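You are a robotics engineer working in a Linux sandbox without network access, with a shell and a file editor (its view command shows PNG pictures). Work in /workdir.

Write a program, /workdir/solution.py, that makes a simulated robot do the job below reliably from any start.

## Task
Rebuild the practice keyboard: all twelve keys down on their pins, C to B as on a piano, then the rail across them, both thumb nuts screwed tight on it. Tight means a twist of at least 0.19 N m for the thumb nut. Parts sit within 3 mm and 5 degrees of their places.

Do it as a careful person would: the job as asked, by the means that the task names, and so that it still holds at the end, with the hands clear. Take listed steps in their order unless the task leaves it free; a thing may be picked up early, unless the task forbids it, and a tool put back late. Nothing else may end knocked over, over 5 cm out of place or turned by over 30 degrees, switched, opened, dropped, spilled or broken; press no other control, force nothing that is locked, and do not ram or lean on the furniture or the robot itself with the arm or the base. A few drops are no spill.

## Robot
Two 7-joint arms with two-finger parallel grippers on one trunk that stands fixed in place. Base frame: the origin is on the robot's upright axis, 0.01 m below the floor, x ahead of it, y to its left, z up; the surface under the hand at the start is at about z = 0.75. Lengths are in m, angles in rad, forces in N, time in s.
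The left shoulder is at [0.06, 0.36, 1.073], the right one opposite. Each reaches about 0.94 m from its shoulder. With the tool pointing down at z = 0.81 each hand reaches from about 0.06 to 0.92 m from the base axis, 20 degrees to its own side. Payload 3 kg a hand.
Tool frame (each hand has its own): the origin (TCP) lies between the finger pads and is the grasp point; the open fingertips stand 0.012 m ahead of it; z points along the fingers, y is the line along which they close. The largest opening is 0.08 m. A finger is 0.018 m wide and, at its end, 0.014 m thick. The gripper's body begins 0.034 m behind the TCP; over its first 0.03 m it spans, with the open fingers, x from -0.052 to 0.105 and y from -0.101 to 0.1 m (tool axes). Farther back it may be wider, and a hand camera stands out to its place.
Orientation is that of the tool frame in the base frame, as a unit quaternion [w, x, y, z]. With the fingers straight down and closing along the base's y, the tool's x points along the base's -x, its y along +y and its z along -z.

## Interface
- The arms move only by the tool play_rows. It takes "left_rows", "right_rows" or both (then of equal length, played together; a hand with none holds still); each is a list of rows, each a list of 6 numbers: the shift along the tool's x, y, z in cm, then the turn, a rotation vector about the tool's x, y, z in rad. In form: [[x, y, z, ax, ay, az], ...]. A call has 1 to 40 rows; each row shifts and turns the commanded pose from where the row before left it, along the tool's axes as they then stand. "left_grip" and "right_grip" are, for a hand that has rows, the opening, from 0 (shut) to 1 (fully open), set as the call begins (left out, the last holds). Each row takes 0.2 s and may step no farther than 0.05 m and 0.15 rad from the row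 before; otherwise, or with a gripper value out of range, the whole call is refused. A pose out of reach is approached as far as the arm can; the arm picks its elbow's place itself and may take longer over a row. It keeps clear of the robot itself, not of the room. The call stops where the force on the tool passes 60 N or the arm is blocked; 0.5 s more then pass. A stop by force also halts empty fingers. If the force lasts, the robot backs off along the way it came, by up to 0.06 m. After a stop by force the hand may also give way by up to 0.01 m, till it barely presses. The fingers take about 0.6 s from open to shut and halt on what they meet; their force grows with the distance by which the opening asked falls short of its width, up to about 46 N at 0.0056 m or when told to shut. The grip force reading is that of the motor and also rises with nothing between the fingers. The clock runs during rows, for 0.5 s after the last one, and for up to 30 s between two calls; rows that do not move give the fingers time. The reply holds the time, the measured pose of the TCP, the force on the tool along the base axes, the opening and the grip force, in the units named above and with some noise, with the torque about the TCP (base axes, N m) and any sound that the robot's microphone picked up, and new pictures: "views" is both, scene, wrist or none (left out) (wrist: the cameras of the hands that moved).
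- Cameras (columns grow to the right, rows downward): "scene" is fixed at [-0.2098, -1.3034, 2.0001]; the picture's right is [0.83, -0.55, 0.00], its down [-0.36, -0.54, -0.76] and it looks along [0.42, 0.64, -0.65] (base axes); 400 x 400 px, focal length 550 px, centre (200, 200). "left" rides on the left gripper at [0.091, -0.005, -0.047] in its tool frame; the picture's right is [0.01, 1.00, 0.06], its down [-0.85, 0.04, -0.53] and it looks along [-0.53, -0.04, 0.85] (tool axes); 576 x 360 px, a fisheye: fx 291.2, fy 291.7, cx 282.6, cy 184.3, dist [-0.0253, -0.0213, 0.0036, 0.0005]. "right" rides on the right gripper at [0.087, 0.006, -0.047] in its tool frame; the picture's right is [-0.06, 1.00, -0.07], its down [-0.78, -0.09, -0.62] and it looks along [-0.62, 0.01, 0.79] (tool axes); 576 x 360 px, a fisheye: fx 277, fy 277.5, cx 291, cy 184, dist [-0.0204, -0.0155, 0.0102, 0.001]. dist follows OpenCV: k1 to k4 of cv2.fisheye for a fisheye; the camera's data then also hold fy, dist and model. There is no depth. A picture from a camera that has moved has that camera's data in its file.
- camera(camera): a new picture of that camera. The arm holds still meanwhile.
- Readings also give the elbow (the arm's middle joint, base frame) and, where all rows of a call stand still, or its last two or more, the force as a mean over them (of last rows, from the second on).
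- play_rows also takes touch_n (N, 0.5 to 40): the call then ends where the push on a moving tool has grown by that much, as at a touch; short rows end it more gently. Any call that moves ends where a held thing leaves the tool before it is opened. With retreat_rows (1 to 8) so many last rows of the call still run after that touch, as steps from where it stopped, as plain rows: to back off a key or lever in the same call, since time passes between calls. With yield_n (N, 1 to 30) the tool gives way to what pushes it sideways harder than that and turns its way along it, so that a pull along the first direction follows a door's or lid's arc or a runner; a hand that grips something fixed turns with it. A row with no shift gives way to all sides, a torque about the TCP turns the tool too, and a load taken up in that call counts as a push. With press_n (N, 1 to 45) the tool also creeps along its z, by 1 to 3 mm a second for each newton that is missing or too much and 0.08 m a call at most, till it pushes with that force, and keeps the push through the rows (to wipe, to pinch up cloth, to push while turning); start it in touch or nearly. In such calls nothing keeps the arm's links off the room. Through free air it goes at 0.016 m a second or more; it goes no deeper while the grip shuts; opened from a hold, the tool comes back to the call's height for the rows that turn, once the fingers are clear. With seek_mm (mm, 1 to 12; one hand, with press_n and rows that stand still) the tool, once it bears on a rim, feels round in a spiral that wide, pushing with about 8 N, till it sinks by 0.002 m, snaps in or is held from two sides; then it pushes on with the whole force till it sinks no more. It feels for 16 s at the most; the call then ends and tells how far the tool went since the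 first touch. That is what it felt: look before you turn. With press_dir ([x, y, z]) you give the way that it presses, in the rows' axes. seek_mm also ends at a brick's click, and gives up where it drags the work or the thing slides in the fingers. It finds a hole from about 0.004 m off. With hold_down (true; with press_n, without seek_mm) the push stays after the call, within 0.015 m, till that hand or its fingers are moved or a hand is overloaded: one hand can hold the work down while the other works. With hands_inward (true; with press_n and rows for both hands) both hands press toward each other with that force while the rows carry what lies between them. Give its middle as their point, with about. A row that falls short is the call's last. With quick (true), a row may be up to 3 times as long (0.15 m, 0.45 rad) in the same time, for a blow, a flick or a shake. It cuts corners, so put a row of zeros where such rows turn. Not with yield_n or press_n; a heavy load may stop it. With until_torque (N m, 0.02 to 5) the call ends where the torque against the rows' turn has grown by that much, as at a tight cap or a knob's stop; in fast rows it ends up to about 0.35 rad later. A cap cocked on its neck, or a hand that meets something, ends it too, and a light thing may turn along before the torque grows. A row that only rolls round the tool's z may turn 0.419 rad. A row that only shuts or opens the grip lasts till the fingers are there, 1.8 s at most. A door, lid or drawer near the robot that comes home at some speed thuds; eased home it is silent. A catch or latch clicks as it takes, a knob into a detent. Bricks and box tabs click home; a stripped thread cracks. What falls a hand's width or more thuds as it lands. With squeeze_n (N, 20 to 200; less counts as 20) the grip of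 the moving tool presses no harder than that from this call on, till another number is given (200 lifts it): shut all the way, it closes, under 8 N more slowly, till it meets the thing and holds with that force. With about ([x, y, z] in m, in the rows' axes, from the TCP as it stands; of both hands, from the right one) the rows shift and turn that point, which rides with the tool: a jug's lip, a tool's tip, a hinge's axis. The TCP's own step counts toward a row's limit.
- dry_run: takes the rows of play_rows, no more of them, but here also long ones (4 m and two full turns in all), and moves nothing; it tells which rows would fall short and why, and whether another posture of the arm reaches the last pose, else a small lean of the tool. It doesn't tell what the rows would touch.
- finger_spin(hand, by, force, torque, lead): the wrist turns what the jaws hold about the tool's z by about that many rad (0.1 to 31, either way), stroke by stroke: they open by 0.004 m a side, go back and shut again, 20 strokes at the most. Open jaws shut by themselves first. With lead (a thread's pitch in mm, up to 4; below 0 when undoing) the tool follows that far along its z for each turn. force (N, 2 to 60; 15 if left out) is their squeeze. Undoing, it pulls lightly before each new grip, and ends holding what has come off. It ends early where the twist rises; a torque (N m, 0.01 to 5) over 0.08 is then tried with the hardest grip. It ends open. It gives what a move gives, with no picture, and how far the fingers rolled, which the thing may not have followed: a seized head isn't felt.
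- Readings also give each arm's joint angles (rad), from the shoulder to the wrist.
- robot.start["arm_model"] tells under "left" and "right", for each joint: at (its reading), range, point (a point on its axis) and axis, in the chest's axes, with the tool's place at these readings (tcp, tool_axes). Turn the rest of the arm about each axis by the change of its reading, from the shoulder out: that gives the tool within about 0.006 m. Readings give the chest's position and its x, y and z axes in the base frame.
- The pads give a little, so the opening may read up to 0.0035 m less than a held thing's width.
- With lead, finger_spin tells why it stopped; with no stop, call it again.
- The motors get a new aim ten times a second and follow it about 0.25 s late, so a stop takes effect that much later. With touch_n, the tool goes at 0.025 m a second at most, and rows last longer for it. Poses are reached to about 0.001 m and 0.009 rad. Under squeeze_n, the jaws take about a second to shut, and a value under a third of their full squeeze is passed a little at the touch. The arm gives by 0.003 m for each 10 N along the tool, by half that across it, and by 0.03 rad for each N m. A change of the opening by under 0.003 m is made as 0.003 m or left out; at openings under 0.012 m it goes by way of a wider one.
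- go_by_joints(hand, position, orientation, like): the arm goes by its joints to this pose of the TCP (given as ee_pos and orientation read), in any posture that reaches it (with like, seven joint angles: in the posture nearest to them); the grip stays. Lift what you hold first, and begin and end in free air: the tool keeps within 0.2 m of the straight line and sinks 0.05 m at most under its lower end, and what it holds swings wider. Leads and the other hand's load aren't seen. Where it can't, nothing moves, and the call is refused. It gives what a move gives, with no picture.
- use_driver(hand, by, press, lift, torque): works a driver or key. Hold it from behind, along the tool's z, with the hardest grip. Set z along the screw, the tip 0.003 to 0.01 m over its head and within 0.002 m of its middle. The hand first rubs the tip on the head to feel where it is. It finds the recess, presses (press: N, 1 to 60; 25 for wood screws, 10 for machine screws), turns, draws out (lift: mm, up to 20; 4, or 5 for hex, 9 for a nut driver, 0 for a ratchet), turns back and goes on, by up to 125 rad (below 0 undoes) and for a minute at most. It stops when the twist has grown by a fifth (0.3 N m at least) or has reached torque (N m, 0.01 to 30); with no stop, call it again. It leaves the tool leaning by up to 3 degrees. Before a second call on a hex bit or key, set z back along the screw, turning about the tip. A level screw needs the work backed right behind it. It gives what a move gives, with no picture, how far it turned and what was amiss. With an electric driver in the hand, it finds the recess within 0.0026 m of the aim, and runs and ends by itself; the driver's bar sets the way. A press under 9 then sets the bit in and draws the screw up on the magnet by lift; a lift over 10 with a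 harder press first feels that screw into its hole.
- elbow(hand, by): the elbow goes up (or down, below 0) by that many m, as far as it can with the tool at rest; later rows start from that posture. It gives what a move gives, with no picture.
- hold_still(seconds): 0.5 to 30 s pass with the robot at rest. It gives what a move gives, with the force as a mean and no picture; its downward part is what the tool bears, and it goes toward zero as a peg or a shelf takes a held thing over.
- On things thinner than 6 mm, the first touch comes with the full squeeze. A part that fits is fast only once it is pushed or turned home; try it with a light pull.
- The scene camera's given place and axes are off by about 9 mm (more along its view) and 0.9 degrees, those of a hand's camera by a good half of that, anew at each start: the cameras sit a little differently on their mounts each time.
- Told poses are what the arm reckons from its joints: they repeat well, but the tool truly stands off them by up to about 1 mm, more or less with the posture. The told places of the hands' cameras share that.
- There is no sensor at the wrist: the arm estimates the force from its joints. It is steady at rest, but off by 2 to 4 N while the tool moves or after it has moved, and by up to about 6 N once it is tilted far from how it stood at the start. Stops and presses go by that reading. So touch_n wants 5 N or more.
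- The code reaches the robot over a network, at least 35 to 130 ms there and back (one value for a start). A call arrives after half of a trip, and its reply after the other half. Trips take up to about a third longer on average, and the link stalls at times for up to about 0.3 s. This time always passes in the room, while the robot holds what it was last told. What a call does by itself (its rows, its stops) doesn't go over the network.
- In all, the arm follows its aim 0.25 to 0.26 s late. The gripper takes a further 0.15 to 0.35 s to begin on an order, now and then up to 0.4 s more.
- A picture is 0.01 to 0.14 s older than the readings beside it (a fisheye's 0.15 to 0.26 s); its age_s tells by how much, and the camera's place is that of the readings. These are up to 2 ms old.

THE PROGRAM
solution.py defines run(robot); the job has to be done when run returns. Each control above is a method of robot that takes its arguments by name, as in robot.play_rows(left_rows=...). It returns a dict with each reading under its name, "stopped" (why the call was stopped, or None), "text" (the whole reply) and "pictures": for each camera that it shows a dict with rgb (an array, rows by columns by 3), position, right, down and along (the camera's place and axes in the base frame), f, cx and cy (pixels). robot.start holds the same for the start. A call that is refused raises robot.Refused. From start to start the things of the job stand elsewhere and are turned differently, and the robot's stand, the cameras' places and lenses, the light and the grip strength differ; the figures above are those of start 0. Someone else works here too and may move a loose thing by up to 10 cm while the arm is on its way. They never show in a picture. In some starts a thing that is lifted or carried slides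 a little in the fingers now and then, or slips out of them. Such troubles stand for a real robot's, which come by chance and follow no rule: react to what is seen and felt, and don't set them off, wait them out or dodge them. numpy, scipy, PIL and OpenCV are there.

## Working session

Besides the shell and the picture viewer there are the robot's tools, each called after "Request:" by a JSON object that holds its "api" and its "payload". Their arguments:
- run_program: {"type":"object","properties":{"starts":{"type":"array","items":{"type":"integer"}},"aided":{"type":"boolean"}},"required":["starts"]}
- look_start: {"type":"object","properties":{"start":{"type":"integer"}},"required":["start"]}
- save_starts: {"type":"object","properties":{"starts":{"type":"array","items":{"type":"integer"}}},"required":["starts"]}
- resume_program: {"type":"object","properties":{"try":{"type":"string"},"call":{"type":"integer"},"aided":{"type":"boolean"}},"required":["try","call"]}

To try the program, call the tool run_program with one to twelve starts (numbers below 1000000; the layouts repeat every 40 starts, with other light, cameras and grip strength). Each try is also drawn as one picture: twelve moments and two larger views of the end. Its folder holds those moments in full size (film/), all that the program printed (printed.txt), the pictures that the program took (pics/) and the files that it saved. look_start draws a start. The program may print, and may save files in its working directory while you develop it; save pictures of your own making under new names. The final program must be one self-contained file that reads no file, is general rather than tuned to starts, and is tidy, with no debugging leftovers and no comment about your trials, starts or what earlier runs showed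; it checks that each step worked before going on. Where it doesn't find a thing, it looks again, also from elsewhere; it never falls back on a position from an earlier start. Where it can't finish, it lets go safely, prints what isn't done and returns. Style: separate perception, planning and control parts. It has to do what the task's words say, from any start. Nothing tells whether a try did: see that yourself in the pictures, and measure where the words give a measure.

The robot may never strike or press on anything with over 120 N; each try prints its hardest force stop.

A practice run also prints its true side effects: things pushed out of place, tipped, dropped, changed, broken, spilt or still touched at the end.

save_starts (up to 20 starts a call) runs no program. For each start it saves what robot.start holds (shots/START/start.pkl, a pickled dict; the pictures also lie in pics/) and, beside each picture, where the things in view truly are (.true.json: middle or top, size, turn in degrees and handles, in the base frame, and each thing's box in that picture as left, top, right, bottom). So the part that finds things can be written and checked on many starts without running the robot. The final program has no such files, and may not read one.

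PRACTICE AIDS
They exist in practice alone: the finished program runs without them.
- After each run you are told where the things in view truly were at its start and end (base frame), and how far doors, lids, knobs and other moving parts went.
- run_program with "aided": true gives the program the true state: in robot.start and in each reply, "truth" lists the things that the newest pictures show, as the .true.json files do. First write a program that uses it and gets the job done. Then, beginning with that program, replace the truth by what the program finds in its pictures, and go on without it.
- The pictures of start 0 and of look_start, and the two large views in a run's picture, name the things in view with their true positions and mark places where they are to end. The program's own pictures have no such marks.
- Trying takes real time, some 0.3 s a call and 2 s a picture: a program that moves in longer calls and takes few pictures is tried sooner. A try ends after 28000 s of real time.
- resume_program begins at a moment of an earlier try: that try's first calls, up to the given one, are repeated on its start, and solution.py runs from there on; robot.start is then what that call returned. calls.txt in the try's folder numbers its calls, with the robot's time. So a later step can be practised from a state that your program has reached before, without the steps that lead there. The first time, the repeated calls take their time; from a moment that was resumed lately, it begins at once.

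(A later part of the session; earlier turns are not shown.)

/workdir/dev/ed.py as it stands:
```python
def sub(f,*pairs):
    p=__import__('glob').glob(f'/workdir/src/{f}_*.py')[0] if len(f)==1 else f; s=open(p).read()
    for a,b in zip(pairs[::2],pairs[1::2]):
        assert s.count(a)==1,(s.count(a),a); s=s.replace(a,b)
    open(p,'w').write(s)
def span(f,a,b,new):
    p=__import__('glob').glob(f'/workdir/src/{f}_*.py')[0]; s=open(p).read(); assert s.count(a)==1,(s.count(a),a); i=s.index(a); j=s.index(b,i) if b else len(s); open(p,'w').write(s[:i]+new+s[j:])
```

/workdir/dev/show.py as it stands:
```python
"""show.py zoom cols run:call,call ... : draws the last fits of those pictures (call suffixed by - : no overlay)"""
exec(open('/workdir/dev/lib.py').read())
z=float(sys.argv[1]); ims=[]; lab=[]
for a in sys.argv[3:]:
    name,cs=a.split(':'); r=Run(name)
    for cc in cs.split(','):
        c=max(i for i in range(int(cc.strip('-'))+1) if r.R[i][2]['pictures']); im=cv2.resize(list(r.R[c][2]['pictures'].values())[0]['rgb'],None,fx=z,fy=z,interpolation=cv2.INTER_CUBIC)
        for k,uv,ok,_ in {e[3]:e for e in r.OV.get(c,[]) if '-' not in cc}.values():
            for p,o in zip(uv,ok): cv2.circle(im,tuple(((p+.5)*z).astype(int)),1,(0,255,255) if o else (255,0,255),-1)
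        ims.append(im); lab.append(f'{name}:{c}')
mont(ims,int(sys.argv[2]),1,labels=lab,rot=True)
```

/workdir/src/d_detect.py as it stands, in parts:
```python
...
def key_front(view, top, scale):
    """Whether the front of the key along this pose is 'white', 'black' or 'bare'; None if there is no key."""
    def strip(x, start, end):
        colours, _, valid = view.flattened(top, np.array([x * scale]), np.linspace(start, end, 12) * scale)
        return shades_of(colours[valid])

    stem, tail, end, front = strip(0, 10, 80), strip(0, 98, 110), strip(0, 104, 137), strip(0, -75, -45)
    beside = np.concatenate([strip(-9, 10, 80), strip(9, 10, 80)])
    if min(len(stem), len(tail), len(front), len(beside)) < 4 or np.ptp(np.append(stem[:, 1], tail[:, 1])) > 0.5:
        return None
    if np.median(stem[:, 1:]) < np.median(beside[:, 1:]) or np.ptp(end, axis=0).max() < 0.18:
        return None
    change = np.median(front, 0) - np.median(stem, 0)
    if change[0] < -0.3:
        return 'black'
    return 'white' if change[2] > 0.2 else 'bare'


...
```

Request:
{"api": "run_program", "payload": {"starts": [204,227,228,229,231,232,234,235,236,237,238,239]}}

```text
start 204: the program ran to its end; ended at 1466 s after 599 calls; force stops 0; side effects: none; picture: runs/027_start204/film.png
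truly, at the start (base frame, m): practice keyboard frame middle [0.668, 0.037, 0.784], turned -83.0 degrees; white c key middle [0.672, -0.319, 0.753], turned 93.0 degrees; black key middle [0.681, -0.106, 0.758], turned -83.0 degrees; white d key middle [0.571, 0.393, 0.753], turned 81.0 degrees; black key middle [0.628, 0.227, 0.758], turned -93.0 degrees; white e key middle [0.654, -0.173, 0.753], turned -78.0 degrees; white f key middle [0.644, 0.184, 0.753], turned -91.0 degrees; black key middle [0.632, 0.5, 0.758], turned 92.0 degrees; white g key middle [0.572, 0.435, 0.753], turned -99.0 degrees; black key middle [0.691, -0.272, 0.758], turned -88.0 degrees; white a key middle [0.702, -0.212, 0.753], turned -79.0 degrees; black key middle [0.652, -0.427, 0.758], turned -106.0 degrees; white b key middle [0.584, 0.284, 0.753], turned -78.0 degrees; key rail middle [0.771, 0.366, 0.752], turned -82.0 degrees; thumb nut middle [0.869, -0.169, 0.753], turned 75.0 degrees; thumb nut middle [0.889, -0.047, 0.753], turned -33.0 degrees
truly, at the end (base frame, m): practice keyboard frame middle [0.663, 0.037, 0.784], turned -83.0 degrees; white c key middle [0.654, 0.11, 0.784], turned -83.0 degrees; black key middle [0.689, 0.031, 0.79], turned -83.0 degrees; white d key middle [0.656, 0.086, 0.784], turned -83.0 degrees; black key middle [0.683, 0.074, 0.79], turned -83.0 degrees; white e key middle [0.662, 0.061, 0.784], turned -83.0 degrees; white f key middle [0.664, 0.037, 0.784], turned -83.0 degrees; black key middle [0.679, 0.103, 0.79], turned -83.0 degrees; white g key middle [0.668, 0.013, 0.784], turned -83.0 degrees; black key middle [0.692, 0.004, 0.79], turned -83.0 degrees; white a key middle [0.67, -0.011, 0.784], turned -83.0 degrees; black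 key middle [0.695, -0.024, 0.79], turned -83.0 degrees; white b key middle [0.674, -0.035, 0.784], turned -83.0 degrees; key rail middle [0.66, 0.037, 0.803], turned -83.0 degrees; thumb nut middle [0.647, 0.136, 0.818], turned -65.0 degrees; thumb nut middle [0.672, -0.063, 0.818], turned -82.0 degrees
Setback: the part is not under the hand
Setback: stopped in row 5 (right hand): the held thing left the tool
The keyboard is rebuilt.

start 227: the program ran to its end; ended at 724 s after 412 calls; force stops 0; side effects: none; picture: runs/027_start227/film.png
truly, at the start (base frame, m): practice keyboard frame middle [0.598, -0.063, 0.767], turned -99.0 degrees; white c key middle [0.499, 0.091, 0.738], turned -80.0 degrees; black key middle [0.559, -0.224, 0.743], turned -89.0 degrees; white d key middle [0.51, 0.199, 0.738], turned -91.0 degrees; black key middle [0.476, 0.162, 0.743], turned -90.0 degrees; white e key middle [0.528, -0.272, 0.738], turned -79.0 degrees; white f key middle [0.574, -0.325, 0.738], turned 88.0 degrees; black key middle [0.525, 0.32, 0.743], turned -108.0 degrees; white g key middle [0.604, -0.519, 0.738], turned 75.0 degrees; black key middle [0.635, -0.39, 0.743], turned -77.0 degrees; white a key middle [0.541, 0.276, 0.738], turned 76.0 degrees; black key middle [0.497, -0.452, 0.743], turned -98.0 degrees; white b key middle [0.694, 0.267, 0.738], turned 173.0 degrees; key rail middle [0.46, 0.426, 0.737], turned -33.0 degrees; thumb nut middle [0.773, -0.203, 0.738], turned -141.0 degrees; thumb nut middle [0.807, -0.123, 0.738], turned 64.0 degrees
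truly, at the end (base frame, m): practice keyboard frame middle [0.598, -0.063, 0.767], turned -99.0 degrees; white c key middle [0.499, 0.091, 0.738], turned -80.0 degrees; black key middle [0.617, -0.1, 0.772], turned -99.0 degrees; white d key middle [0.606, -0.019, 0.767], turned -99.0 degrees; black key middle [0.62, -0.075, 0.772], turned -99.0 degrees; white e key middle [0.601, -0.041, 0.767], turned -99.0 degrees; white f key middle [0.599, -0.063, 0.767], turned -99.0 degrees; black key middle [0.612, -0.126, 0.772], turned -98.0 degrees; white g key middle [0.596, -0.085, 0.767], turned -99.0 degrees; black key middle [0.629, -0.008, 0.772], turned -99.0 degrees; white a key middle [0.592, -0.108, 0.767], turned -99.0 degrees; black key middle [0.626, -0.035, 0.772], turned -99.0 degrees; white b key middle [0.588, -0.13, 0.767], turned -98.0 degrees; key rail middle [0.46, 0.426, 0.737], turned -33.0 degrees; thumb nut middle [0.773, -0.203, 0.738], turned -141.0 degrees; thumb nut middle [0.807, -0.123, 0.738], turned 64.0 degrees
Setback: zero-size array to reduction operation maximum which has no identity
Setback: no part can be taken
Setback: no part can be taken
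Setback: no part can be taken
Setback: no part can be taken
Setback: no part can be taken
Setback: no part can be taken
Setback: no part can be taken
Not done: key 1 (C) is not on; the rail is not on; the left thumb nut is not on; the right thumb nut is not on; the left thumb nut is not tight; the right thumb nut is not tight

start 228: the program ran to its end; ended at 1015 s after 441 calls; force stops 0; side effects: none; picture: runs/027_start228/film.png
truly, at the start (base frame, m): practice keyboard frame middle [0.54, 0.046, 0.785], turned -71.0 degrees; white c key middle [0.574, -0.178, 0.754], turned 97.0 degrees; black key middle [0.602, -0.086, 0.76], turned -76.0 degrees; white d key middle [0.475, 0.265, 0.754], turned -84.0 degrees; black key middle [0.464, 0.551, 0.76], turned -61.0 degrees; white e key middle [0.512, 0.491, 0.754], turned 102.0 degrees; white f key middle [0.459, 0.387, 0.754], turned -88.0 degrees; black key middle [0.475, 0.442, 0.76], turned -85.0 degrees; white g key middle [0.65, -0.28, 0.754], turned 119.0 degrees; black key middle [0.584, -0.218, 0.76], turned -80.0 degrees; white a key middle [0.611, -0.129, 0.754], turned 106.0 degrees; black key middle [0.721, -0.382, 0.76], turned 99.0 degrees; white b key middle [0.491, 0.32, 0.754], turned -82.0 degrees; key rail middle [0.718, 0.315, 0.753], turned -82.0 degrees; thumb nut middle [0.78, 0.247, 0.754], turned 103.0 degrees; thumb nut middle [0.769, 0.004, 0.754], turned -138.0 degrees
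truly, at the end (base frame, m): practice keyboard frame middle [0.532, 0.047, 0.785], turned -71.0 degrees; white c key middle [0.51, 0.116, 0.785], turned -71.0 degrees; black key middle [0.567, 0.02, 0.791], turned -71.0 degrees; white d key middle [0.518, 0.093, 0.785], turned -71.0 degrees; black key middle [0.535, 0.115, 0.791], turned -71.0 degrees; white e key middle [0.526, 0.07, 0.785], turned -71.0 degrees; white f key middle [0.534, 0.047, 0.785], turned -71.0 degrees; black key middle [0.545, 0.087, 0.791], turned -71.0 degrees; white g key middle [0.542, 0.024, 0.785], turned -71.0 degrees; black key middle [0.559, 0.047, 0.791], turned -71.0 degrees; white a key middle [0.55, 0.001, 0.785], turned -71.0 degrees; black key middle [0.577, -0.006, 0.791], turned -71.0 degrees; white b key middle [0.558, -0.022, 0.785], turned -71.0 degrees; key rail middle [0.529, 0.045, 0.804], turned -71.0 degrees; thumb nut middle [0.497, 0.14, 0.819], turned -149.0 degrees; thumb nut middle [0.562, -0.048, 0.819], turned 16.0 degrees
The keyboard is rebuilt.

start 229: the program ran to its end; ended at 1143 s after 486 calls; force stops 0; side effects: none; picture: runs/027_start229/film.png
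truly, at the start (base frame, m): practice keyboard frame middle [0.572, 0.033, 0.78], turned -78.0 degrees; white c key middle [0.818, 0.284, 0.751], turned -10.0 degrees; black key middle [0.59, -0.121, 0.756], turned -93.0 degrees; white d key middle [0.635, 0.563, 0.751], turned 71.0 degrees; black key middle [0.585, 0.214, 0.756], turned -102.0 degrees; white e key middle [0.563, 0.405, 0.751], turned 98.0 degrees; white f key middle [0.599, 0.303, 0.751], turned 76.0 degrees; black key middle [0.618, 0.355, 0.756], turned -92.0 degrees; white g key middle [0.571, -0.378, 0.751], turned 80.0 degrees; black key middle [0.49, -0.305, 0.756], turned -115.0 degrees; white a key middle [0.548, -0.217, 0.751], turned -92.0 degrees; black key middle [0.473, -0.451, 0.756], turned -73.0 degrees; white b key middle [0.518, -0.166, 0.751], turned -89.0 degrees; key rail middle [0.757, 0.366, 0.75], turned -94.0 degrees; thumb nut middle [0.818, -0.252, 0.751], turned -13.0 degrees; thumb nut middle [0.822, 0.04, 0.751], turned 60.0 degrees
truly, at the end (base frame, m): practice keyboard frame middle [0.567, 0.033, 0.78], turned -78.0 degrees; white c key middle [0.553, 0.1, 0.78], turned -78.0 degrees; black key middle [0.592, 0.03, 0.785], turned -78.0 degrees; white d key middle [0.558, 0.078, 0.78], turned -78.0 degrees; black key middle [0.583, 0.069, 0.785], turned -78.0 degrees; white e key middle [0.563, 0.055, 0.78], turned -78.0 degrees; white f key middle [0.568, 0.033, 0.78], turned -78.0 degrees; black key middle [0.576, 0.096, 0.785], turned -78.0 degrees; white g key middle [0.573, 0.011, 0.78], turned -78.0 degrees; black key middle [0.603, -0.021, 0.785], turned -78.0 degrees; white a key middle [0.578, -0.011, 0.78], turned -78.0 degrees; black key middle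 [0.597, 0.005, 0.785], turned -78.0 degrees; white b key middle [0.583, -0.033, 0.78], turned -78.0 degrees; key rail middle [0.563, 0.032, 0.797], turned -78.0 degrees; thumb nut middle [0.584, -0.058, 0.812], turned 120.0 degrees; thumb nut middle [0.544, 0.124, 0.812], turned -123.0 degrees
Setback: the part is not under the hand
Setback: stopped in row 8 (left hand): the held thing left the tool
The keyboard is rebuilt.

start 231: the program ran to its end; ended at 1342 s after 597 calls; force stops 0; side effects: none; picture: runs/027_start231/film.png
truly, at the start (base frame, m): practice keyboard frame middle [0.556, -0.057, 0.781], turned -90.0 degrees; white c key middle [0.55, 0.262, 0.75], turned -104.0 degrees; black key middle [0.637, -0.231, 0.755], turned 80.0 degrees; white d key middle [0.58, 0.188, 0.75], turned -85.0 degrees; black key middle [0.604, 0.142, 0.755], turned -84.0 degrees; white e key middle [0.61, 0.097, 0.75], turned -89.0 degrees; white f key middle [0.52, -0.336, 0.75], turned -97.0 degrees; black key middle [0.595, 0.34, 0.755], turned -91.0 degrees; white g key middle [0.561, -0.416, 0.75], turned 82.0 degrees; black key middle [0.642, -0.598, 0.755], turned -83.0 degrees; white a key middle [0.558, -0.294, 0.75], turned -93.0 degrees; black key middle [0.616, -0.524, 0.755], turned 75.0 degrees; white b key middle [0.544, 0.431, 0.75], turned -61.0 degrees; key rail middle [0.747, 0.27, 0.749], turned 90.0 degrees; thumb nut middle [0.726, -0.303, 0.75], turned -26.0 degrees; thumb nut middle [0.809, -0.037, 0.75], turned -11.0 degrees
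truly, at the end (base frame, m): practice keyboard frame middle [0.555, -0.058, 0.781], turned -90.0 degrees; white c key middle [0.557, 0.015, 0.781], turned -90.0 degrees; black key middle [0.58, -0.024, 0.786], turned -90.0 degrees; white d key middle [0.558, -0.009, 0.781], turned -91.0 degrees; black key middle [0.581, 0.005, 0.786], turned -91.0 degrees; white e key middle [0.557, -0.033, 0.781], turned -91.0 degrees; white f key middle [0.557, -0.058, 0.781], turned -91.0 degrees; black key middle [0.58, -0.122, 0.786], turned -91.0 degrees; white g key middle [0.557, -0.082, 0.781], turned -91.0 degrees; black key middle [0.58, -0.094, 0.786], turned -91.0 degrees; white a key middle [0.557, -0.106, 0.781], turned -91.0 degrees; black key middle [0.579, -0.066, 0.786], turned -91.0 degrees; white b key middle [0.556, -0.13, 0.781], turned -90.0 degrees; key rail middle [0.553, -0.057, 0.799], turned 90.0 degrees; thumb nut middle [0.552, -0.157, 0.815], turned -53.0 degrees; thumb nut middle [0.553, 0.042, 0.815], turned 145.0 degrees
Setback: zero-size array to reduction operation maximum which has no identity
Setback: zero-size array to reduction operation maximum which has no identity
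Setback: the part is not under the hand
The keyboard is rebuilt.

start 232: the program ran to its end; ended at 1026 s after 427 calls; force stops 0; side effects: none; picture: runs/027_start232/film.png
truly, at the start (base frame, m): practice keyboard frame middle [0.563, -0.079, 0.778], turned -84.0 degrees; white c key middle [0.506, -0.279, 0.748], turned -99.0 degrees; black key middle [0.692, -0.238, 0.754], turned -97.0 degrees; white d key middle [0.596, 0.241, 0.748], turned 83.0 degrees; black key middle [0.613, 0.134, 0.754], turned -98.0 degrees; white e key middle [0.682, 0.403, 0.748], turned -107.0 degrees; white f key middle [0.509, 0.078, 0.748], turned -99.0 degrees; black key middle [0.629, 0.321, 0.754], turned -124.0 degrees; white g key middle [0.551, 0.195, 0.748], turned -107.0 degrees; black key middle [0.452, -0.365, 0.754], turned -109.0 degrees; white a key middle [0.548, -0.558, 0.748], turned -90.0 degrees; black key middle [0.455, -0.5, 0.754], turned -92.0 degrees; white b key middle [0.463, -0.43, 0.748], turned -109.0 degrees; key rail middle [0.789, 0.146, 0.747], turned -93.0 degrees; thumb nut middle [0.809, -0.126, 0.748], turned -66.0 degrees; thumb nut middle [0.876, -0.246, 0.748], turned 144.0 degrees
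truly, at the end (base frame, m): practice keyboard frame middle [0.561, -0.079, 0.778], turned -84.0 degrees; white c key middle [0.556, -0.01, 0.778], turned -84.0 degrees; black key middle [0.579, -0.017, 0.783], turned -84.0 degrees; white d key middle [0.558, -0.033, 0.778], turned -84.0 degrees; black key middle [0.591, -0.137, 0.783], turned -84.0 degrees; white e key middle [0.559, -0.056, 0.778], turned -84.0 degrees; white f key middle [0.562, -0.079, 0.778], turned -84.0 degrees; black key middle [0.588, -0.111, 0.783], turned -84.0 degrees; white g key middle [0.565, -0.102, 0.778], turned -85.0 degrees; black key middle [0.581, -0.044, 0.783], turned -84.0 degrees; white a key middle [0.567, -0.125, 0.778], turned -84.0 degrees; black key middle [0.585, -0.085, 0.783], turned -84.0 degrees; white b key middle [0.57, -0.148, 0.778], turned -84.0 degrees; key rail middle [0.558, -0.079, 0.795], turned -84.0 degrees; thumb nut middle [0.568, -0.173, 0.81], turned 43.0 degrees; thumb nut middle [0.549, 0.014, 0.81], turned -14.0 degrees
The keyboard is rebuilt.

start 234: the program ran to its end; ended at 1235 s after 533 calls; force stops 0; side effects: none; picture: runs/027_start234/film.png
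truly, at the start (base frame, m): practice keyboard frame middle [0.502, -0.021, 0.784], turned -89.0 degrees; white c key middle [0.383, -0.361, 0.755], turned 80.0 degrees; black key middle [0.51, -0.164, 0.76], turned 83.0 degrees; white d key middle [0.759, 0.252, 0.755], turned 6.0 degrees; black key middle [0.711, -0.059, 0.76], turned 173.0 degrees; white e key middle [0.57, 0.391, 0.755], turned 85.0 degrees; white f key middle [0.419, -0.211, 0.755], turned -96.0 degrees; black key middle [0.563, 0.336, 0.76], turned -110.0 degrees; white g key middle [0.456, -0.268, 0.755], turned -92.0 degrees; black key middle [0.547, -0.348, 0.76], turned -102.0 degrees; white a key middle [0.543, 0.229, 0.755], turned 82.0 degrees; black key middle [0.501, -0.46, 0.76], turned -121.0 degrees; white b key middle [0.527, 0.14, 0.755], turned 82.0 degrees; key rail middle [0.499, 0.285, 0.754], turned 178.0 degrees; thumb nut middle [0.614, -0.289, 0.755], turned -77.0 degrees; thumb nut middle [0.695, -0.283, 0.755], turned -180.0 degrees
truly, at the end (base frame, m): practice keyboard frame middle [0.501, -0.021, 0.784], turned -89.0 degrees; white c key middle [0.5, 0.048, 0.784], turned -89.0 degrees; black key middle [0.523, 0.012, 0.79], turned -89.0 degrees; white d key middle [0.502, 0.025, 0.784], turned -89.0 degrees; black key middle [0.525, -0.082, 0.79], turned -89.0 degrees; white e key middle [0.502, 0.002, 0.784], turned -89.0 degrees; white f key middle [0.502, -0.021, 0.784], turned -89.0 degrees; black key middle [0.522, 0.04, 0.79], turned -89.0 degrees; white g key middle [0.503, -0.045, 0.784], turned -89.0 degrees; black key middle [0.526, -0.056, 0.79], turned -89.0 degrees; white a key middle [0.504, -0.068, 0.784], turned -89.0 degrees; black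 key middle [0.524, -0.029, 0.79], turned -89.0 degrees; white b key middle [0.504, -0.091, 0.784], turned -89.0 degrees; key rail middle [0.498, -0.021, 0.802], turned 91.0 degrees; thumb nut middle [0.496, 0.073, 0.817], turned 75.0 degrees; thumb nut middle [0.5, -0.116, 0.817], turned 175.0 degrees
Setback: it found no way there; nothing moved
Setback: it found no way there; nothing moved
Setback: it found no way there; nothing moved
Setback: it found no way there; nothing moved
Setback: stopped in row 4 (right hand): the held thing left the tool
Setback: stopped in row 5 (right hand): the held thing left the tool
The keyboard is rebuilt.

start 235: the program ran to its end; ended at 1109 s after 533 calls; force stops 0; side effects: none; picture: runs/027_start235/film.png
truly, at the start (base frame, m): practice keyboard frame middle [0.566, -0.052, 0.787], turned -102.0 degrees; white c key middle [0.546, 0.291, 0.755], turned -95.0 degrees; black key middle [0.488, -0.178, 0.761], turned -102.0 degrees; white d key middle [0.533, -0.234, 0.755], turned -91.0 degrees; black key middle [0.541, 0.194, 0.761], turned -93.0 degrees; white e key middle [0.583, 0.241, 0.755], turned -93.0 degrees; white f key middle [0.556, 0.405, 0.755], turned -87.0 degrees; black key middle [0.592, 0.343, 0.761], turned -93.0 degrees; white g key middle [0.482, -0.387, 0.755], turned -89.0 degrees; black key middle [0.507, -0.519, 0.761], turned 55.0 degrees; white a key middle [0.498, -0.288, 0.755], turned -91.0 degrees; black key middle [0.555, -0.338, 0.761], turned -85.0 degrees; white b key middle [0.56, 0.469, 0.755], turned 100.0 degrees; key rail middle [0.513, 0.153, 0.754], turned -8.0 degrees; thumb nut middle [0.734, -0.248, 0.755], turned -66.0 degrees; thumb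 nut middle [0.718, -0.328, 0.755], turned 76.0 degrees
truly, at the end (base frame, m): practice keyboard frame middle [0.566, -0.052, 0.787], turned -102.0 degrees; white c key middle [0.584, 0.021, 0.787], turned -102.0 degrees; black key middle [0.488, -0.178, 0.761], turned -102.0 degrees; white d key middle [0.534, -0.223, 0.755], turned -90.0 degrees; black key middle [0.59, -0.066, 0.793], turned -102.0 degrees; white e key middle [0.572, -0.028, 0.787], turned -102.0 degrees; white f key middle [0.568, -0.052, 0.787], turned -102.0 degrees; black key middle [0.604, 0.007, 0.793], turned -102.0 degrees; white g key middle [0.563, -0.077, 0.787], turned -102.0 degrees; black key middle [0.6, -0.023, 0.793], turned -102.0 degrees; white a key middle [0.557, -0.102, 0.787], turned -101.0 degrees; black key middle [0.565, -0.242, 0.753], turned 95.0 degrees; white b key middle [0.552, -0.127, 0.787], turned -101.0 degrees; key rail middle [0.513, 0.153, 0.754], turned -8.0 degrees; thumb nut middle [0.734, -0.248, 0.755], turned -66.0 degrees; thumb nut middle [0.718, -0.328, 0.755], turned 76.0 degrees
Setback: zero-size array to reduction operation maximum which has no identity
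Setback: stopped in row 4 (right hand): the held thing left the tool
Setback: zero-size array to reduction operation maximum which has no identity
Setback: zero-size array to reduction operation maximum which has no identity
Setback: stopped in row 5 (right hand): the held thing left the tool
Setback: the hand met something beside the part
Setback: no part can be taken
Setback: no part can be taken
Setback: no part can be taken
Setback: no part can be taken
Setback: no part can be taken
Setback: no part can be taken
Not done: key 3 (D) is not on; key 9 (black) is not on; key 11 (black) is not on; the rail is not on; the left thumb nut is not on; the right thumb nut is not on; the left thumb nut is not tight; the right thumb nut is not tight

start 236: the program ran to its end; ended at 1116 s after 483 calls; force stops 0; side effects: none; picture: runs/027_start236/film.png
truly, at the start (base frame, m): practice keyboard frame middle [0.547, -0.058, 0.786], turned -82.0 degrees; white c key middle [0.51, 0.401, 0.755], turned 97.0 degrees; black key middle [0.572, -0.208, 0.761], turned -86.0 degrees; white d key middle [0.649, -0.444, 0.755], turned -96.0 degrees; black key middle [0.549, 0.159, 0.761], turned -97.0 degrees; white e key middle [0.51, 0.205, 0.755], turned 91.0 degrees; white f key middle [0.515, 0.272, 0.755], turned -81.0 degrees; black key middle [0.602, 0.353, 0.761], turned -97.0 degrees; white g key middle [0.574, 0.105, 0.755], turned -87.0 degrees; black key middle [0.561, -0.378, 0.761], turned -84.0 degrees; white a key middle [0.621, -0.261, 0.755], turned -91.0 degrees; black key middle [0.611, -0.525, 0.761], turned -82.0 degrees; white b key middle [0.728, -0.32, 0.755], turned 101.0 degrees; key rail middle [0.737, 0.208, 0.754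], turned -75.0 degrees; thumb nut middle [0.742, -0.181, 0.755], turned -161.0 degrees; thumb nut middle [0.881, -0.178, 0.755], turned 35.0 degrees
truly, at the end (base frame, m): practice keyboard frame middle [0.545, -0.059, 0.786], turned -82.0 degrees; white c key middle [0.537, 0.012, 0.786], turned -82.0 degrees; black key middle [0.575, -0.09, 0.792], turned -82.0 degrees; white d key middle [0.54, -0.011, 0.786], turned -82.0 degrees; black key middle [0.561, 0.006, 0.792], turned -82.0 degrees; white e key middle [0.543, -0.035, 0.786], turned -82.0 degrees; white f key middle [0.546, -0.058, 0.786], turned -82.0 degrees; black key middle [0.577, -0.118, 0.792], turned -82.0 degrees; white g key middle [0.549, -0.082, 0.786], turned -82.0 degrees; black key middle [0.564, -0.022, 0.792], turned -82.0 degrees; white a key middle [0.552, -0.106, 0.786], turned -82.0 degrees; black key middle [0.57, -0.064, 0.792], turned -82.0 degrees; white b key middle [0.556, -0.129, 0.786], turned -82.0 degrees; key rail middle [0.542, -0.058, 0.804], turned -82.0 degrees; thumb nut middle [0.556, -0.156, 0.819], turned 82.0 degrees; thumb nut middle [0.529, 0.037, 0.819], turned 96.0 degrees
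Setback: stopped in row 7 (left hand): the held thing left the tool
The keyboard is rebuilt.

start 237: the program ran to its end; ended at 1332 s after 603 calls; force stops 0; side effects: none; picture: runs/027_start237/film.png
truly, at the start (base frame, m): practice keyboard frame middle [0.573, -0.012, 0.779], turned 90.0 degrees; white c key middle [0.545, -0.283, 0.747], turned 99.0 degrees; black key middle [0.576, -0.179, 0.753], turned -78.0 degrees; white d key middle [0.617, 0.281, 0.747], turned -93.0 degrees; black key middle [0.628, 0.193, 0.753], turned -92.0 degrees; white e key middle [0.624, 0.424, 0.747], turned 72.0 degrees; white f key middle [0.522, -0.373, 0.747], turned 86.0 degrees; black key middle [0.559, 0.325, 0.753], turned -88.0 degrees; white g key middle [0.572, -0.515, 0.747], turned -76.0 degrees; black key middle [0.549, -0.327, 0.753], turned -87.0 degrees; white a key middle [0.551, 0.149, 0.747], turned -89.0 degrees; black key middle [0.57, -0.417, 0.753], turned -96.0 degrees; white b key middle [0.523, 0.227, 0.747], turned 97.0 degrees; key rail middle [0.819, 0.14, 0.746], turned -113.0 degrees; thumb nut middle [0.799, -0.083, 0.747], turned 152.0 degrees; thumb nut middle [0.526, -0.247, 0.747], turned -37.0 degrees
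truly, at the end (base frame, m): practice keyboard frame middle [0.575, -0.013, 0.779], turned 91.0 degrees; white c key middle [0.574, -0.088, 0.779], turned 91.0 degrees; black key middle [0.55, -0.004, 0.785], turned 91.0 degrees; white d key middle [0.574, -0.063, 0.779], turned 91.0 degrees; black key middle [0.549, 0.053, 0.785], turned 91.0 degrees; white e key middle [0.574, -0.038, 0.779], turned 91.0 degrees; white f key middle [0.575, -0.012, 0.779], turned 91.0 degrees; black key middle [0.55, 0.024, 0.785], turned 91.0 degrees; white g key middle [0.573, 0.012, 0.779], turned 91.0 degrees; black key middle [0.55, -0.078, 0.785], turned 91.0 degrees; white a key middle [0.572, 0.037, 0.779], turned 91.0 degrees; black key middle [0.55, -0.048, 0.785], turned 91.0 degrees; white b key middle [0.572, 0.063, 0.779], turned 91.0 degrees; key rail middle [0.578, -0.012, 0.798], turned 91.0 degrees; thumb nut middle [0.577, 0.09, 0.814], turned 99.0 degrees; thumb nut middle [0.579, -0.115, 0.814], turned 0.0 degrees
Setback: stopped in row 5 (left hand): the held thing left the tool
Setback: stopped in row 8 (left hand): the held thing left the tool
Setback: stopped in row 8 (left hand): the held thing left the tool
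Setback: stopped in row 8 (right hand): the held thing left the tool
The keyboard is rebuilt.

start 238: the program ran to its end; ended at 1814 s after 749 calls; force stops 0; side effects: none; picture: runs/027_start238/film.png
truly, at the start (base frame, m): practice keyboard frame middle [0.427, -0.049, 0.774], turned -88.0 degrees; white c key middle [0.418, 0.207, 0.742], turned 93.0 degrees; black key middle [0.42, -0.224, 0.748], turned -93.0 degrees; white d key middle [0.686, 0.085, 0.742], turned -177.0 degrees; black key middle [0.475, 0.146, 0.748], turned -88.0 degrees; white e key middle [0.407, -0.26, 0.742], turned -91.0 degrees; white f key middle [0.462, -0.313, 0.742], turned -90.0 degrees; black key middle [0.395, 0.29, 0.748], turned 79.0 degrees; white g key middle [0.407, 0.107, 0.742], turned -90.0 degrees; black key middle [0.452, -0.38, 0.748], turned -70.0 degrees; white a key middle [0.449, 0.446, 0.742], turned -70.0 degrees; black key middle [0.461, -0.532, 0.748], turned -86.0 degrees; white b key middle [0.392, 0.358, 0.742], turned -86.0 degrees; key rail middle [0.42, -0.475, 0.741], turned 16.0 degrees; thumb nut middle [0.737, -0.276, 0.742], turned -38.0 degrees; thumb nut middle [0.612, -0.451, 0.742], turned 147.0 degrees
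truly, at the end (base frame, m): practice keyboard frame middle [0.427, -0.049, 0.774], turned -88.0 degrees; white c key middle [0.427, 0.027, 0.774], turned -88.0 degrees; black key middle [0.455, -0.085, 0.78], turned -88.0 degrees; white d key middle [0.427, -0.013, 0.773], turned -88.0 degrees; black key middle [0.456, -0.114, 0.78], turned -88.0 degrees; white e key middle [0.427, -0.023, 0.78], turned -88.0 degrees; white f key middle [0.429, -0.049, 0.774], turned -88.0 degrees; black key middle [0.451, 0.018, 0.78], turned -88.0 degrees; white g key middle [0.43, -0.074, 0.774], turned -88.0 degrees; black key middle [0.452, -0.057, 0.78], turned -88.0 degrees; white a key middle [0.43, -0.099, 0.774], turned -89.0 degrees; black key middle [0.461, -0.532, 0.748], turned -86.0 degrees; white b key middle [0.431, -0.124, 0.774], turned -89.0 degrees; key rail middle [0.42, -0.475, 0.741], turned 16.0 degrees; thumb nut middle [0.737, -0.276, 0.742], turned -38.0 degrees; thumb nut middle [0.612, -0.451, 0.742], turned 147.0 degrees
Setback: zero-size array to reduction operation maximum which has no identity
Setback: key 5 (E) is not down in its place
Setback: not found: white, white
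Setback: not found: white, white
Setback: zero-size array to reduction operation maximum which has no identity
Setback: not found: white, white
Setback: not found: white, white
Setback: not found: white, white
Setback: not found: white, white
Not done: key 3 (D) is not on; key 5 (E) is not on; the rail is not on; the left thumb nut is not on; the right thumb nut is not on; the left thumb nut is not tight; the right thumb nut is not tight

start 239: the program ran to its end; ended at 1104 s after 455 calls; force stops 0; side effects: none; picture: runs/027_start239/film.png
truly, at the start (base frame, m): practice keyboard frame middle [0.571, -0.135, 0.779], turned -96.0 degrees; white c key middle [0.598, 0.13, 0.749], turned 83.0 degrees; black key middle [0.531, -0.285, 0.754], turned -99.0 degrees; white d key middle [0.545, -0.386, 0.749], turned 84.0 degrees; black key middle [0.609, 0.078, 0.754], turned -95.0 degrees; white e key middle [0.492, -0.319, 0.749], turned -95.0 degrees; white f key middle [0.552, 0.027, 0.749], turned -94.0 degrees; black key middle [0.593, 0.25, 0.754], turned -98.0 degrees; white g key middle [0.592, 0.17, 0.749], turned 84.0 degrees; black key middle [0.463, -0.566, 0.754], turned -108.0 degrees; white a key middle [0.557, -0.439, 0.749], turned 88.0 degrees; black key middle [0.56, -0.523, 0.754], turned 91.0 degrees; white b key middle [0.685, 0.336, 0.749], turned -85.0 degrees; key rail middle [0.763, 0.082, 0.747], turned -116.0 degrees; thumb nut middle [0.76, -0.358, 0.749], turned 74.0 degrees; thumb nut middle [0.794, -0.219, 0.749], turned 162.0 degrees
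truly, at the end (base frame, m): practice keyboard frame middle [0.568, -0.135, 0.779], turned -97.0 degrees; white c key middle [0.578, -0.063, 0.779], turned -96.0 degrees; black key middle [0.586, -0.201, 0.785], turned -97.0 degrees; white d key middle [0.575, -0.087, 0.779], turned -96.0 degrees; black key middle [0.593, -0.146, 0.785], turned -96.0 degrees; white e key middle [0.572, -0.111, 0.779], turned -96.0 degrees; white f key middle [0.569, -0.135, 0.779], turned -96.0 degrees; black key middle [0.588, -0.173, 0.785], turned -97.0 degrees; white g key middle [0.567, -0.159, 0.779], turned -97.0 degrees; black key middle [0.596, -0.104, 0.785], turned -97.0 degrees; white a key middle [0.564, -0.183, 0.779], turned -96.0 degrees; black key middle [0.598, -0.075, 0.785], turned -96.0 degrees; white b key middle [0.561, -0.207, 0.779], turned -96.0 degrees; key rail middle [0.565, -0.134, 0.798], turned -96.0 degrees; thumb nut middle [0.554, -0.232, 0.813], turned -56.0 degrees; thumb nut middle [0.576, -0.036, 0.813], turned 175.0 degrees
The keyboard is rebuilt.
```

```bash
cd /workdir && python - <<'EOF'
import sys; sys.path.insert(0,'dev')
from ed import *
sub('d',"if min(len(stem), len(tail), len(front), len(beside)) < 4 or","if min(map(len, (stem, tail, end, front, beside))) < 4 or")
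EOF
python dev/summ.py 027 | sed -E 's/ [0-9]+:lies[^]]*\]//g' | cut -c1-700; echo; grep -E "found|SETBACK|MOVE|height|down|calib" runs/027_start238/log.txt | grep -v '\[\]' | cut -c1-130 | head -70
```

```text
027_start204 h 0.3..1.8 s0.81 held0.63 64:relay-nut 156:! is not under the hand 396:!ld thing left the tool 460:snug15[-0.06,-0.02,-0.01,-0.01,-0.04] 484:snug15[0.14,0.24,0.15,0.09,-0.01] 504:snug10[0.23,0.32,0.32,0.36,0.29] 562:snug15[0.23,0.21,0.1,0.14,0.08] 584:snug15[0.12,0.38,0.16,0.2,0.23] 596:snug5[0.33,0.25,0.2,0.42,0.23]
027_start227 h 0.1..1.1 s0.92 held0.52 65:! which has no identity 360:!K no part can be taken 370:!K no part can be taken 378:!K no part can be taken 386:!K no part can be taken 394:!K no part can be taken 402:!K no part can be taken 410:!K no part can be taken
027_start228 h -0.7..1.4 s0.79 held0.62 374:frame(0.87,0.86,-1.72,-1.47) 379:frame(0.93,0.89,-3.0,-1.75) 387:snug5[0.12,0.3,0.42,0.31,0.46] 438:snug4[0.14,0.56,0.56,0.28]
027_start229 h -0.1..2.6 s0.80 held0.46 200:! is not under the hand 300:!ld thing left the tool 429:snug8[0.29,0.33,0.42,0.26,0.29] 483:snug5[0.21,0.25,0.38,0.54,0.41]
027_start231 h -1.1..1.6 s0.85 held0.61 64:! which has no identity 105:! which has no identity 289:! is not under the hand 506:snug15[0.11,0.08,0.08,0.08,0.11] 521:snug4[0.35,0.51,0.5,0.37] 547:PECK 551:PECK 594:snug9[0.16,0.27,0.37,0.33,0.36]
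027_start232 h -0.4..2.7 s0.78 held0.54 243: PRESS 373:snug5[0.37,0.1,0.45,0.44,0.39] 424:snug5[0.08,0.34,0.36,0.42,0.35]
027_start234 h -1.0..0.9 s0.82 held0.41 263:UNTWIST 263:!y there; nothing moved 264:UNTWIST 264:!y there; nothing moved 265:UNTWIST 265:!y there; nothing moved 266:UNTWIST 266:!y there; nothing moved 271:UNTWIST 302:relay-black 373:!ld thing left the tool 444:snug11[0.07,0.18,0.49,0.49,0.55] 455:!ld thing left the tool 525:snug3[0.53,0.61,0.51]
027_start235 h -0.2..12.2 s0.67 held0.76 65:! which has no identity 158:!ld thing left the tool 204:! which has no identity 232:! which has no identity 400:!ld thing left the tool 475:!ething beside the part 484:!K no part can be taken 492:!K no part can be taken 500:!K no part can be taken 509:!K no part can be taken 519:!K no part can be taken 530:!K no part can be taken
027_start236 h -0.7..1.4 s0.84 held0.60 260:!ld thing left the tool 406:snug4[0.35,0.34,0.54,0.37] 407:relay-nut 480:snug9[0.35,0.28,0.35,0.21,0.25]
027_start237 h -0.0..1.8 s0.76 held0.59 274:relay-A 296:!ld thing left the tool 314:!ld thing left the tool 343:relay-black 393:!ld thing left the tool 471:snug4[0.37,0.46,0.36,0.32] 482:!ld thing left the tool 497:relay-nut 497:TURN 528:relay-nut 528:TURN 600:snug4[0.16,0.36,0.48,0.57]
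027_start238 h 0.1..15.0 s0.77 held0.60 64:! which has no identity 349: PRESS 355:! not down in its place 430:frame(0.48,0.44,2.2,0.2) 449:!ot found: white,white 504:!ot found: white,white 552:! which has no identity 599:!ot found: white,white 649:!ot found: white,white 701:!ot found: white,white 748:!ot found: white,white
027_start239 h -0.7..2.6 s0.77 held0.73 388:snug15[-0.19,-0.1,-0.14,-0.12,-0.12] 403:snug4[0.44,0.43,0.4,0.52] 452:snug5[0.09,0.41,0.29,0.46,0.42]

 64   95 calibrated [427.71 -48.59 733.92] 1.0687395703458984 [0.83 0.78 0.   0.84 0.9  0.86 0.92 0.   0.   0.86 1.   0.96 0.99 0.
 64   95 SETBACK zero-size array to reduction operation maximum which has no identity
 77  123   found 0 white 0.0 [424.29 108.29 733.92] 0.0 0.97
 77  123   found 0 white 0.0 [401.09 199.89 733.92] -0.0 0.96
 77  123   found 0 white 0.0 [ 424.36 -265.19  733.92] 0.0 0.96
 77  123   found 0 black 0.0 [466.99 145.48 733.92] 0.0 0.96
 77  123   found 0 white 0.0 [ 479.76 -307.53  733.92] 0.0 0.96
 77  123   found 0 black 0.0 [ 413.01 -224.32  733.92] 0.0 0.93
 77  123   found 0 black 0.0 [403.17 288.19 733.92] 0.0 0.92
 77  123   found 0 black 0.0 [687.38  66.53 733.92] 0.0 0.84
 77  123   found 18 nut 0.0 [ 528.41 -329.71  748.27] 0.29 0.82
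 77  123   found 18 nut 0.0 [ 433.72 -360.92  751.65] 0.33 0.74
 77  123   found 18 nut 0.0 [395.23 264.17 753.45] -0.33 0.67
108  194   found 0 white 0.0 [465.76 449.78 733.92] -0.0 0.98
108  194   found 0 white 0.0 [410.36 353.41 733.92] -0.0 0.98
145  295   found 0 rail 0.0 [ 420.06 -474.5   733.92] -0.0 0.98
145  295   found 0 black 0.0 [ 445.24 -382.64  733.92] -0.0 0.97
145  295   found 0 black 0.0 [ 453.02 -532.09  733.92] -0.0 0.97
145  295   found 0 nut 0.0 [ 736.86 -276.41  733.92] -0.0 0.96
145  295   found 0 nut 0.0 [ 611.98 -451.09  733.92] 0.0 0.96
157  346 MOVE right black key 4 (black) [ 0.   32.06 15.74] [-1.57  0.   -0.    0.  ] 5 0.9 
173  374   down 0.0 of -0.4 tips 31.5 [0.36 0.27] 
178  382   height key 4 (black) [0.89 0.18 0.87 0.3  0.75 1.55]
178  382 MOVE right black key 7 (black) [ 0.   32.06 15.74] [ 1.57  0.   -0.    0.  ] 5 1.3 
193  406   down -0.1 of -0.4 tips 31.5 [ 0.02 -0.26] 
198  414   height key 7 (black) [0.9  0.1  0.88 0.21 0.77 1.6 ]
198  414 MOVE left black key 2 (black) [ 0.   32.06 15.74] [-1.57  0.   -0.    0.  ] 5 1.7 
214  444   down 14.8 of 15.6 tips 31.5 [-0.13  0.07] 
221  453   height key 2 (black) [0.92 0.67 0.84 4.14 0.82 5.22 0.78 6.25]
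221  453 MOVE right black key 9 (black) [ 0.   64.12 18.41] [-1.57  0.   -0.    0.  ] 5 2.1 
237  484   down 12.0 of 12.6 tips 31.5 [ 0.09 -0.17] 
242  491   height key 9 (black) [0.93 0.32 0.91 0.33 0.85 2.02]
242  491 MOVE left A key 10 (A) [ 0.   32.06 15.74] [-1.57  0.   -0.    0.  ] 5 1.3 
256  522   down 14.1 of 14.6 tips 31.5 [-0.44 -0.16] 
261  529   height key 10 (A) [0.99 1.11 0.97 1.14 0.73 5.44]
261  529 MOVE left black key 11 (black) [ 0.   64.12 15.74] [-1.57  0.   -0.    0.  ] 3 2.4 
277  554   down 14.4 of 14.6 tips 31.5 [ 0.83 -0.25] 
282  561   height key 11 (black) [0.87 0.71 0.85 1.05 0.73 1.83]
282  561 MOVE right C key 1 (C) [ 0.   32.06 15.74] [-1.57  0.   -0.    0.  ] 5 1.4 
301  599   down 14.8 of 14.6 tips 31.5 [-0.6   0.39] 
306  606   height key 1 (C) [ 0.99  0.21  0.97  0.21  0.56 11.62]
306  606 MOVE right F key 6 (F) [ 0.   32.06 15.74] [-1.57  0.   -0.    0.  ] 3 1.5 
324  633   down 15.9 of 15.6 tips 31.5 [0.23 0.04] 
329  640   height key 6 (F) [0.98 0.45 0.96 0.45 0.81 1.07]
329  640 MOVE right E key 5 (E) [ 0.   51.3  15.74] [-1.57  0.   -0.    0.  ] 5 1.3 
344  664   down 14.9 of 14.6 tips 31.5 [ 0.01 -0.15] 
349  672   height key 5 (E) [ 0.74  3.34  0.97 13.01  0.95 13.04  0.55 12.38]
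355  685   height key 5 (E) [ 1.   11.74  0.98 12.15  0.94 12.31  0.89 12.29]
355  685 SETBACK key 5 (E) is not down in its place
363  695   height key 5 (E) [ 1.   10.1   0.98 10.18  0.96 10.27  0.94 10.38]
385  746   height key 5 (E) [ 0.77 12.47  0.76 12.57  0.74 12.6 ]
407  803   found 0 black 0.0 [ 453.41 -532.6   733.92] 0.0 0.96
407  803   height key 5 (E) [ 0.98 10.78  0.95 12.5   0.93 12.61]
407  803 MOVE left B key 12 (B) [ 0.   32.06 15.74] [-1.57  0.   -0.    0.  ] 5 1.9 
425  866   down 15.1 of 15.6 tips 31.5 [-0.03 -0.11] 
430  874   height key 12 (B) [0.97 1.05 0.95 1.07 0.8  1.21]
430  874 MOVE left G key 8 (G) [ 0.   51.3  18.41] [-1.57  0.   -0.    0.  ] 5 2.1 
444  898   down 12.5 of 12.6 tips 31.5 [-0.17  0.03] 
449  905   height key 8 (G) [0.84 1.3  0.82 1.28]
449  905 SETBACK not found: white, white
459  924   height key 5 (E) [ 1.   11.94  0.98 12.02  0.96 12.1   0.93 12.08]
482  978   height key 5 (E) [ 0.8  11.81  0.8  11.88  0.78 11.53]
504 1037   found 0 black 0.0 [ 453.22 -532.26  733.92] -0.0 0.98
504 1037   found 0 nut 0.0 [ 598.63 -951.98  733.92] 0.0 0.7
504 1037   found 0 nut 0.0 [ 574.67 -952.9   733.92] -0.0 0.69
504 1037   height key 5 (E) [ 0.94 11.41  0.93 13.05  0.91 13.12]
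504 1037 SETBACK not found: white, white
512 1080   height key 5 (E) [ 1.   11.14  0.98 11.25  0.96 11.37  0.94 11.42]
533 1132   height key 5 (E) [ 0.87  8.5   0.83  9.63  0.81 10.67]
552 1187   found 0 black 0.0 [ 453.2  -532.35  733.92] -0.0 0.96
```

```bash
cd /workdir && python dev/show.py 1.0 3 027_start238:73,75,77 027_start227:364,368 027_start235:479 && echo ok; grep -E "found|SETBACK|MOVE|calib" runs/027_start227/log.txt | cut -c1-110 | head -42
```

```text
ok
 65   93 calibrated [598.62 -62.25 730.68] 0.9515784638329038 [0.87 0.84 0.92 0.95 0.92 0.78 0.89 0.9  1.   0.
 65   93 SETBACK zero-size array to reduction operation maximum which has no identity
 75  121   found 0 white 0.0 [ 544.76 -272.56  730.68] -0.0 0.96
 75  121   found 0 white 0.0 [513.8   98.4  730.68] -0.0 0.96
 75  121   found 0 white 0.0 [ 558.72 -327.57  730.68] -0.0 0.96
 75  121   found 0 black 0.0 [ 552.51 -223.16  730.68] 0.0 0.94
 75  121   found 0 white 0.0 [525.34 199.32 730.68] 0.0 0.92
 75  121   found 0 black 0.0 [469.12 162.56 730.68] -0.0 0.91
 75  121   found 0 nut 0.0 [ 805.77 -121.31  730.68] -0.0 0.95
 75  121   found 0 nut 0.0 [ 771.34 -201.64  730.68] -0.0 0.94
106  178   found 0 white 0.0 [526.01 281.63 730.68] -0.0 0.98
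106  178   found 0 white 0.0 [687.58 253.14 730.68] -0.0 0.98
106  178   found 0 rail 0.0 [460.13 426.53 730.68] -0.0 0.97
106  178   found 0 black 0.0 [518.81 322.67 730.68] 0.0 0.97
106  178   found 45 nut 0.0 [766.28 -81.21 774.11] 0.09 0.66
125  234   found 0 black 0.0 [ 629.22 -391.11  730.68] 0.0 0.98
125  234   found 0 white 0.0 [ 590.06 -515.88  730.68] -0.0 0.98
125  234   found 0 black 0.0 [ 491.1  -450.69  730.68] 0.0 0.96
125  234 MOVE right black key 2 (black) [ 0.   28.55 15.33] [ 1.57  0.   -0.    0.  ] 5 1.1 
148  271 MOVE right black key 4 (black) [ 0.   57.09 15.33] [-1.57  0.   -0.    0.  ] 5 1.7 
169  305 MOVE right F key 6 (F) [ 0.   28.55 15.33] [-1.57  0.   -0.    0.  ] 5 0.8 
188  338 MOVE right G key 8 (G) [ 0.   28.55 15.33] [-1.57  0.   -0.    0.  ] 5 0.8 
208  373 MOVE left black key 7 (black) [ 0.   28.55 15.33] [-1.57  0.   -0.    0.  ] 2 2.3 
235  419 MOVE left D key 3 (D) [ 0.   28.55 15.33] [-1.57  0.   -0.    0.  ] 5 0.9 
254  450 MOVE right black key 9 (black) [  0.   -17.13  15.33] [-1.57  0.   -0.    0.  ] 3 2.3 
277  490 MOVE right E key 5 (E) [ 0.   17.13 15.33] [ 1.57  0.   -0.    0.  ] 5 1.3 
296  521 MOVE left black key 11 (black) [ 0.   28.55 17.71] [-1.57  0.   -0.    0.  ] 5 2.5 
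319  562 MOVE left A key 10 (A) [ 0.   28.55 15.33] [-1.57  0.   -0.    0.  ] 5 1.2 
340  597 MOVE left B key 12 (B) [ 0.   22.84 15.33] [ 1.57  0.   -0.    0.  ] 5 1.7 
360  628 SETBACK no part can be taken
370  647 SETBACK no part can be taken
378  661 SETBACK no part can be taken
386  676 SETBACK no part can be taken
394  690 SETBACK no part can be taken
402  704 SETBACK no part can be taken
410  718 SETBACK no part can be taken
```

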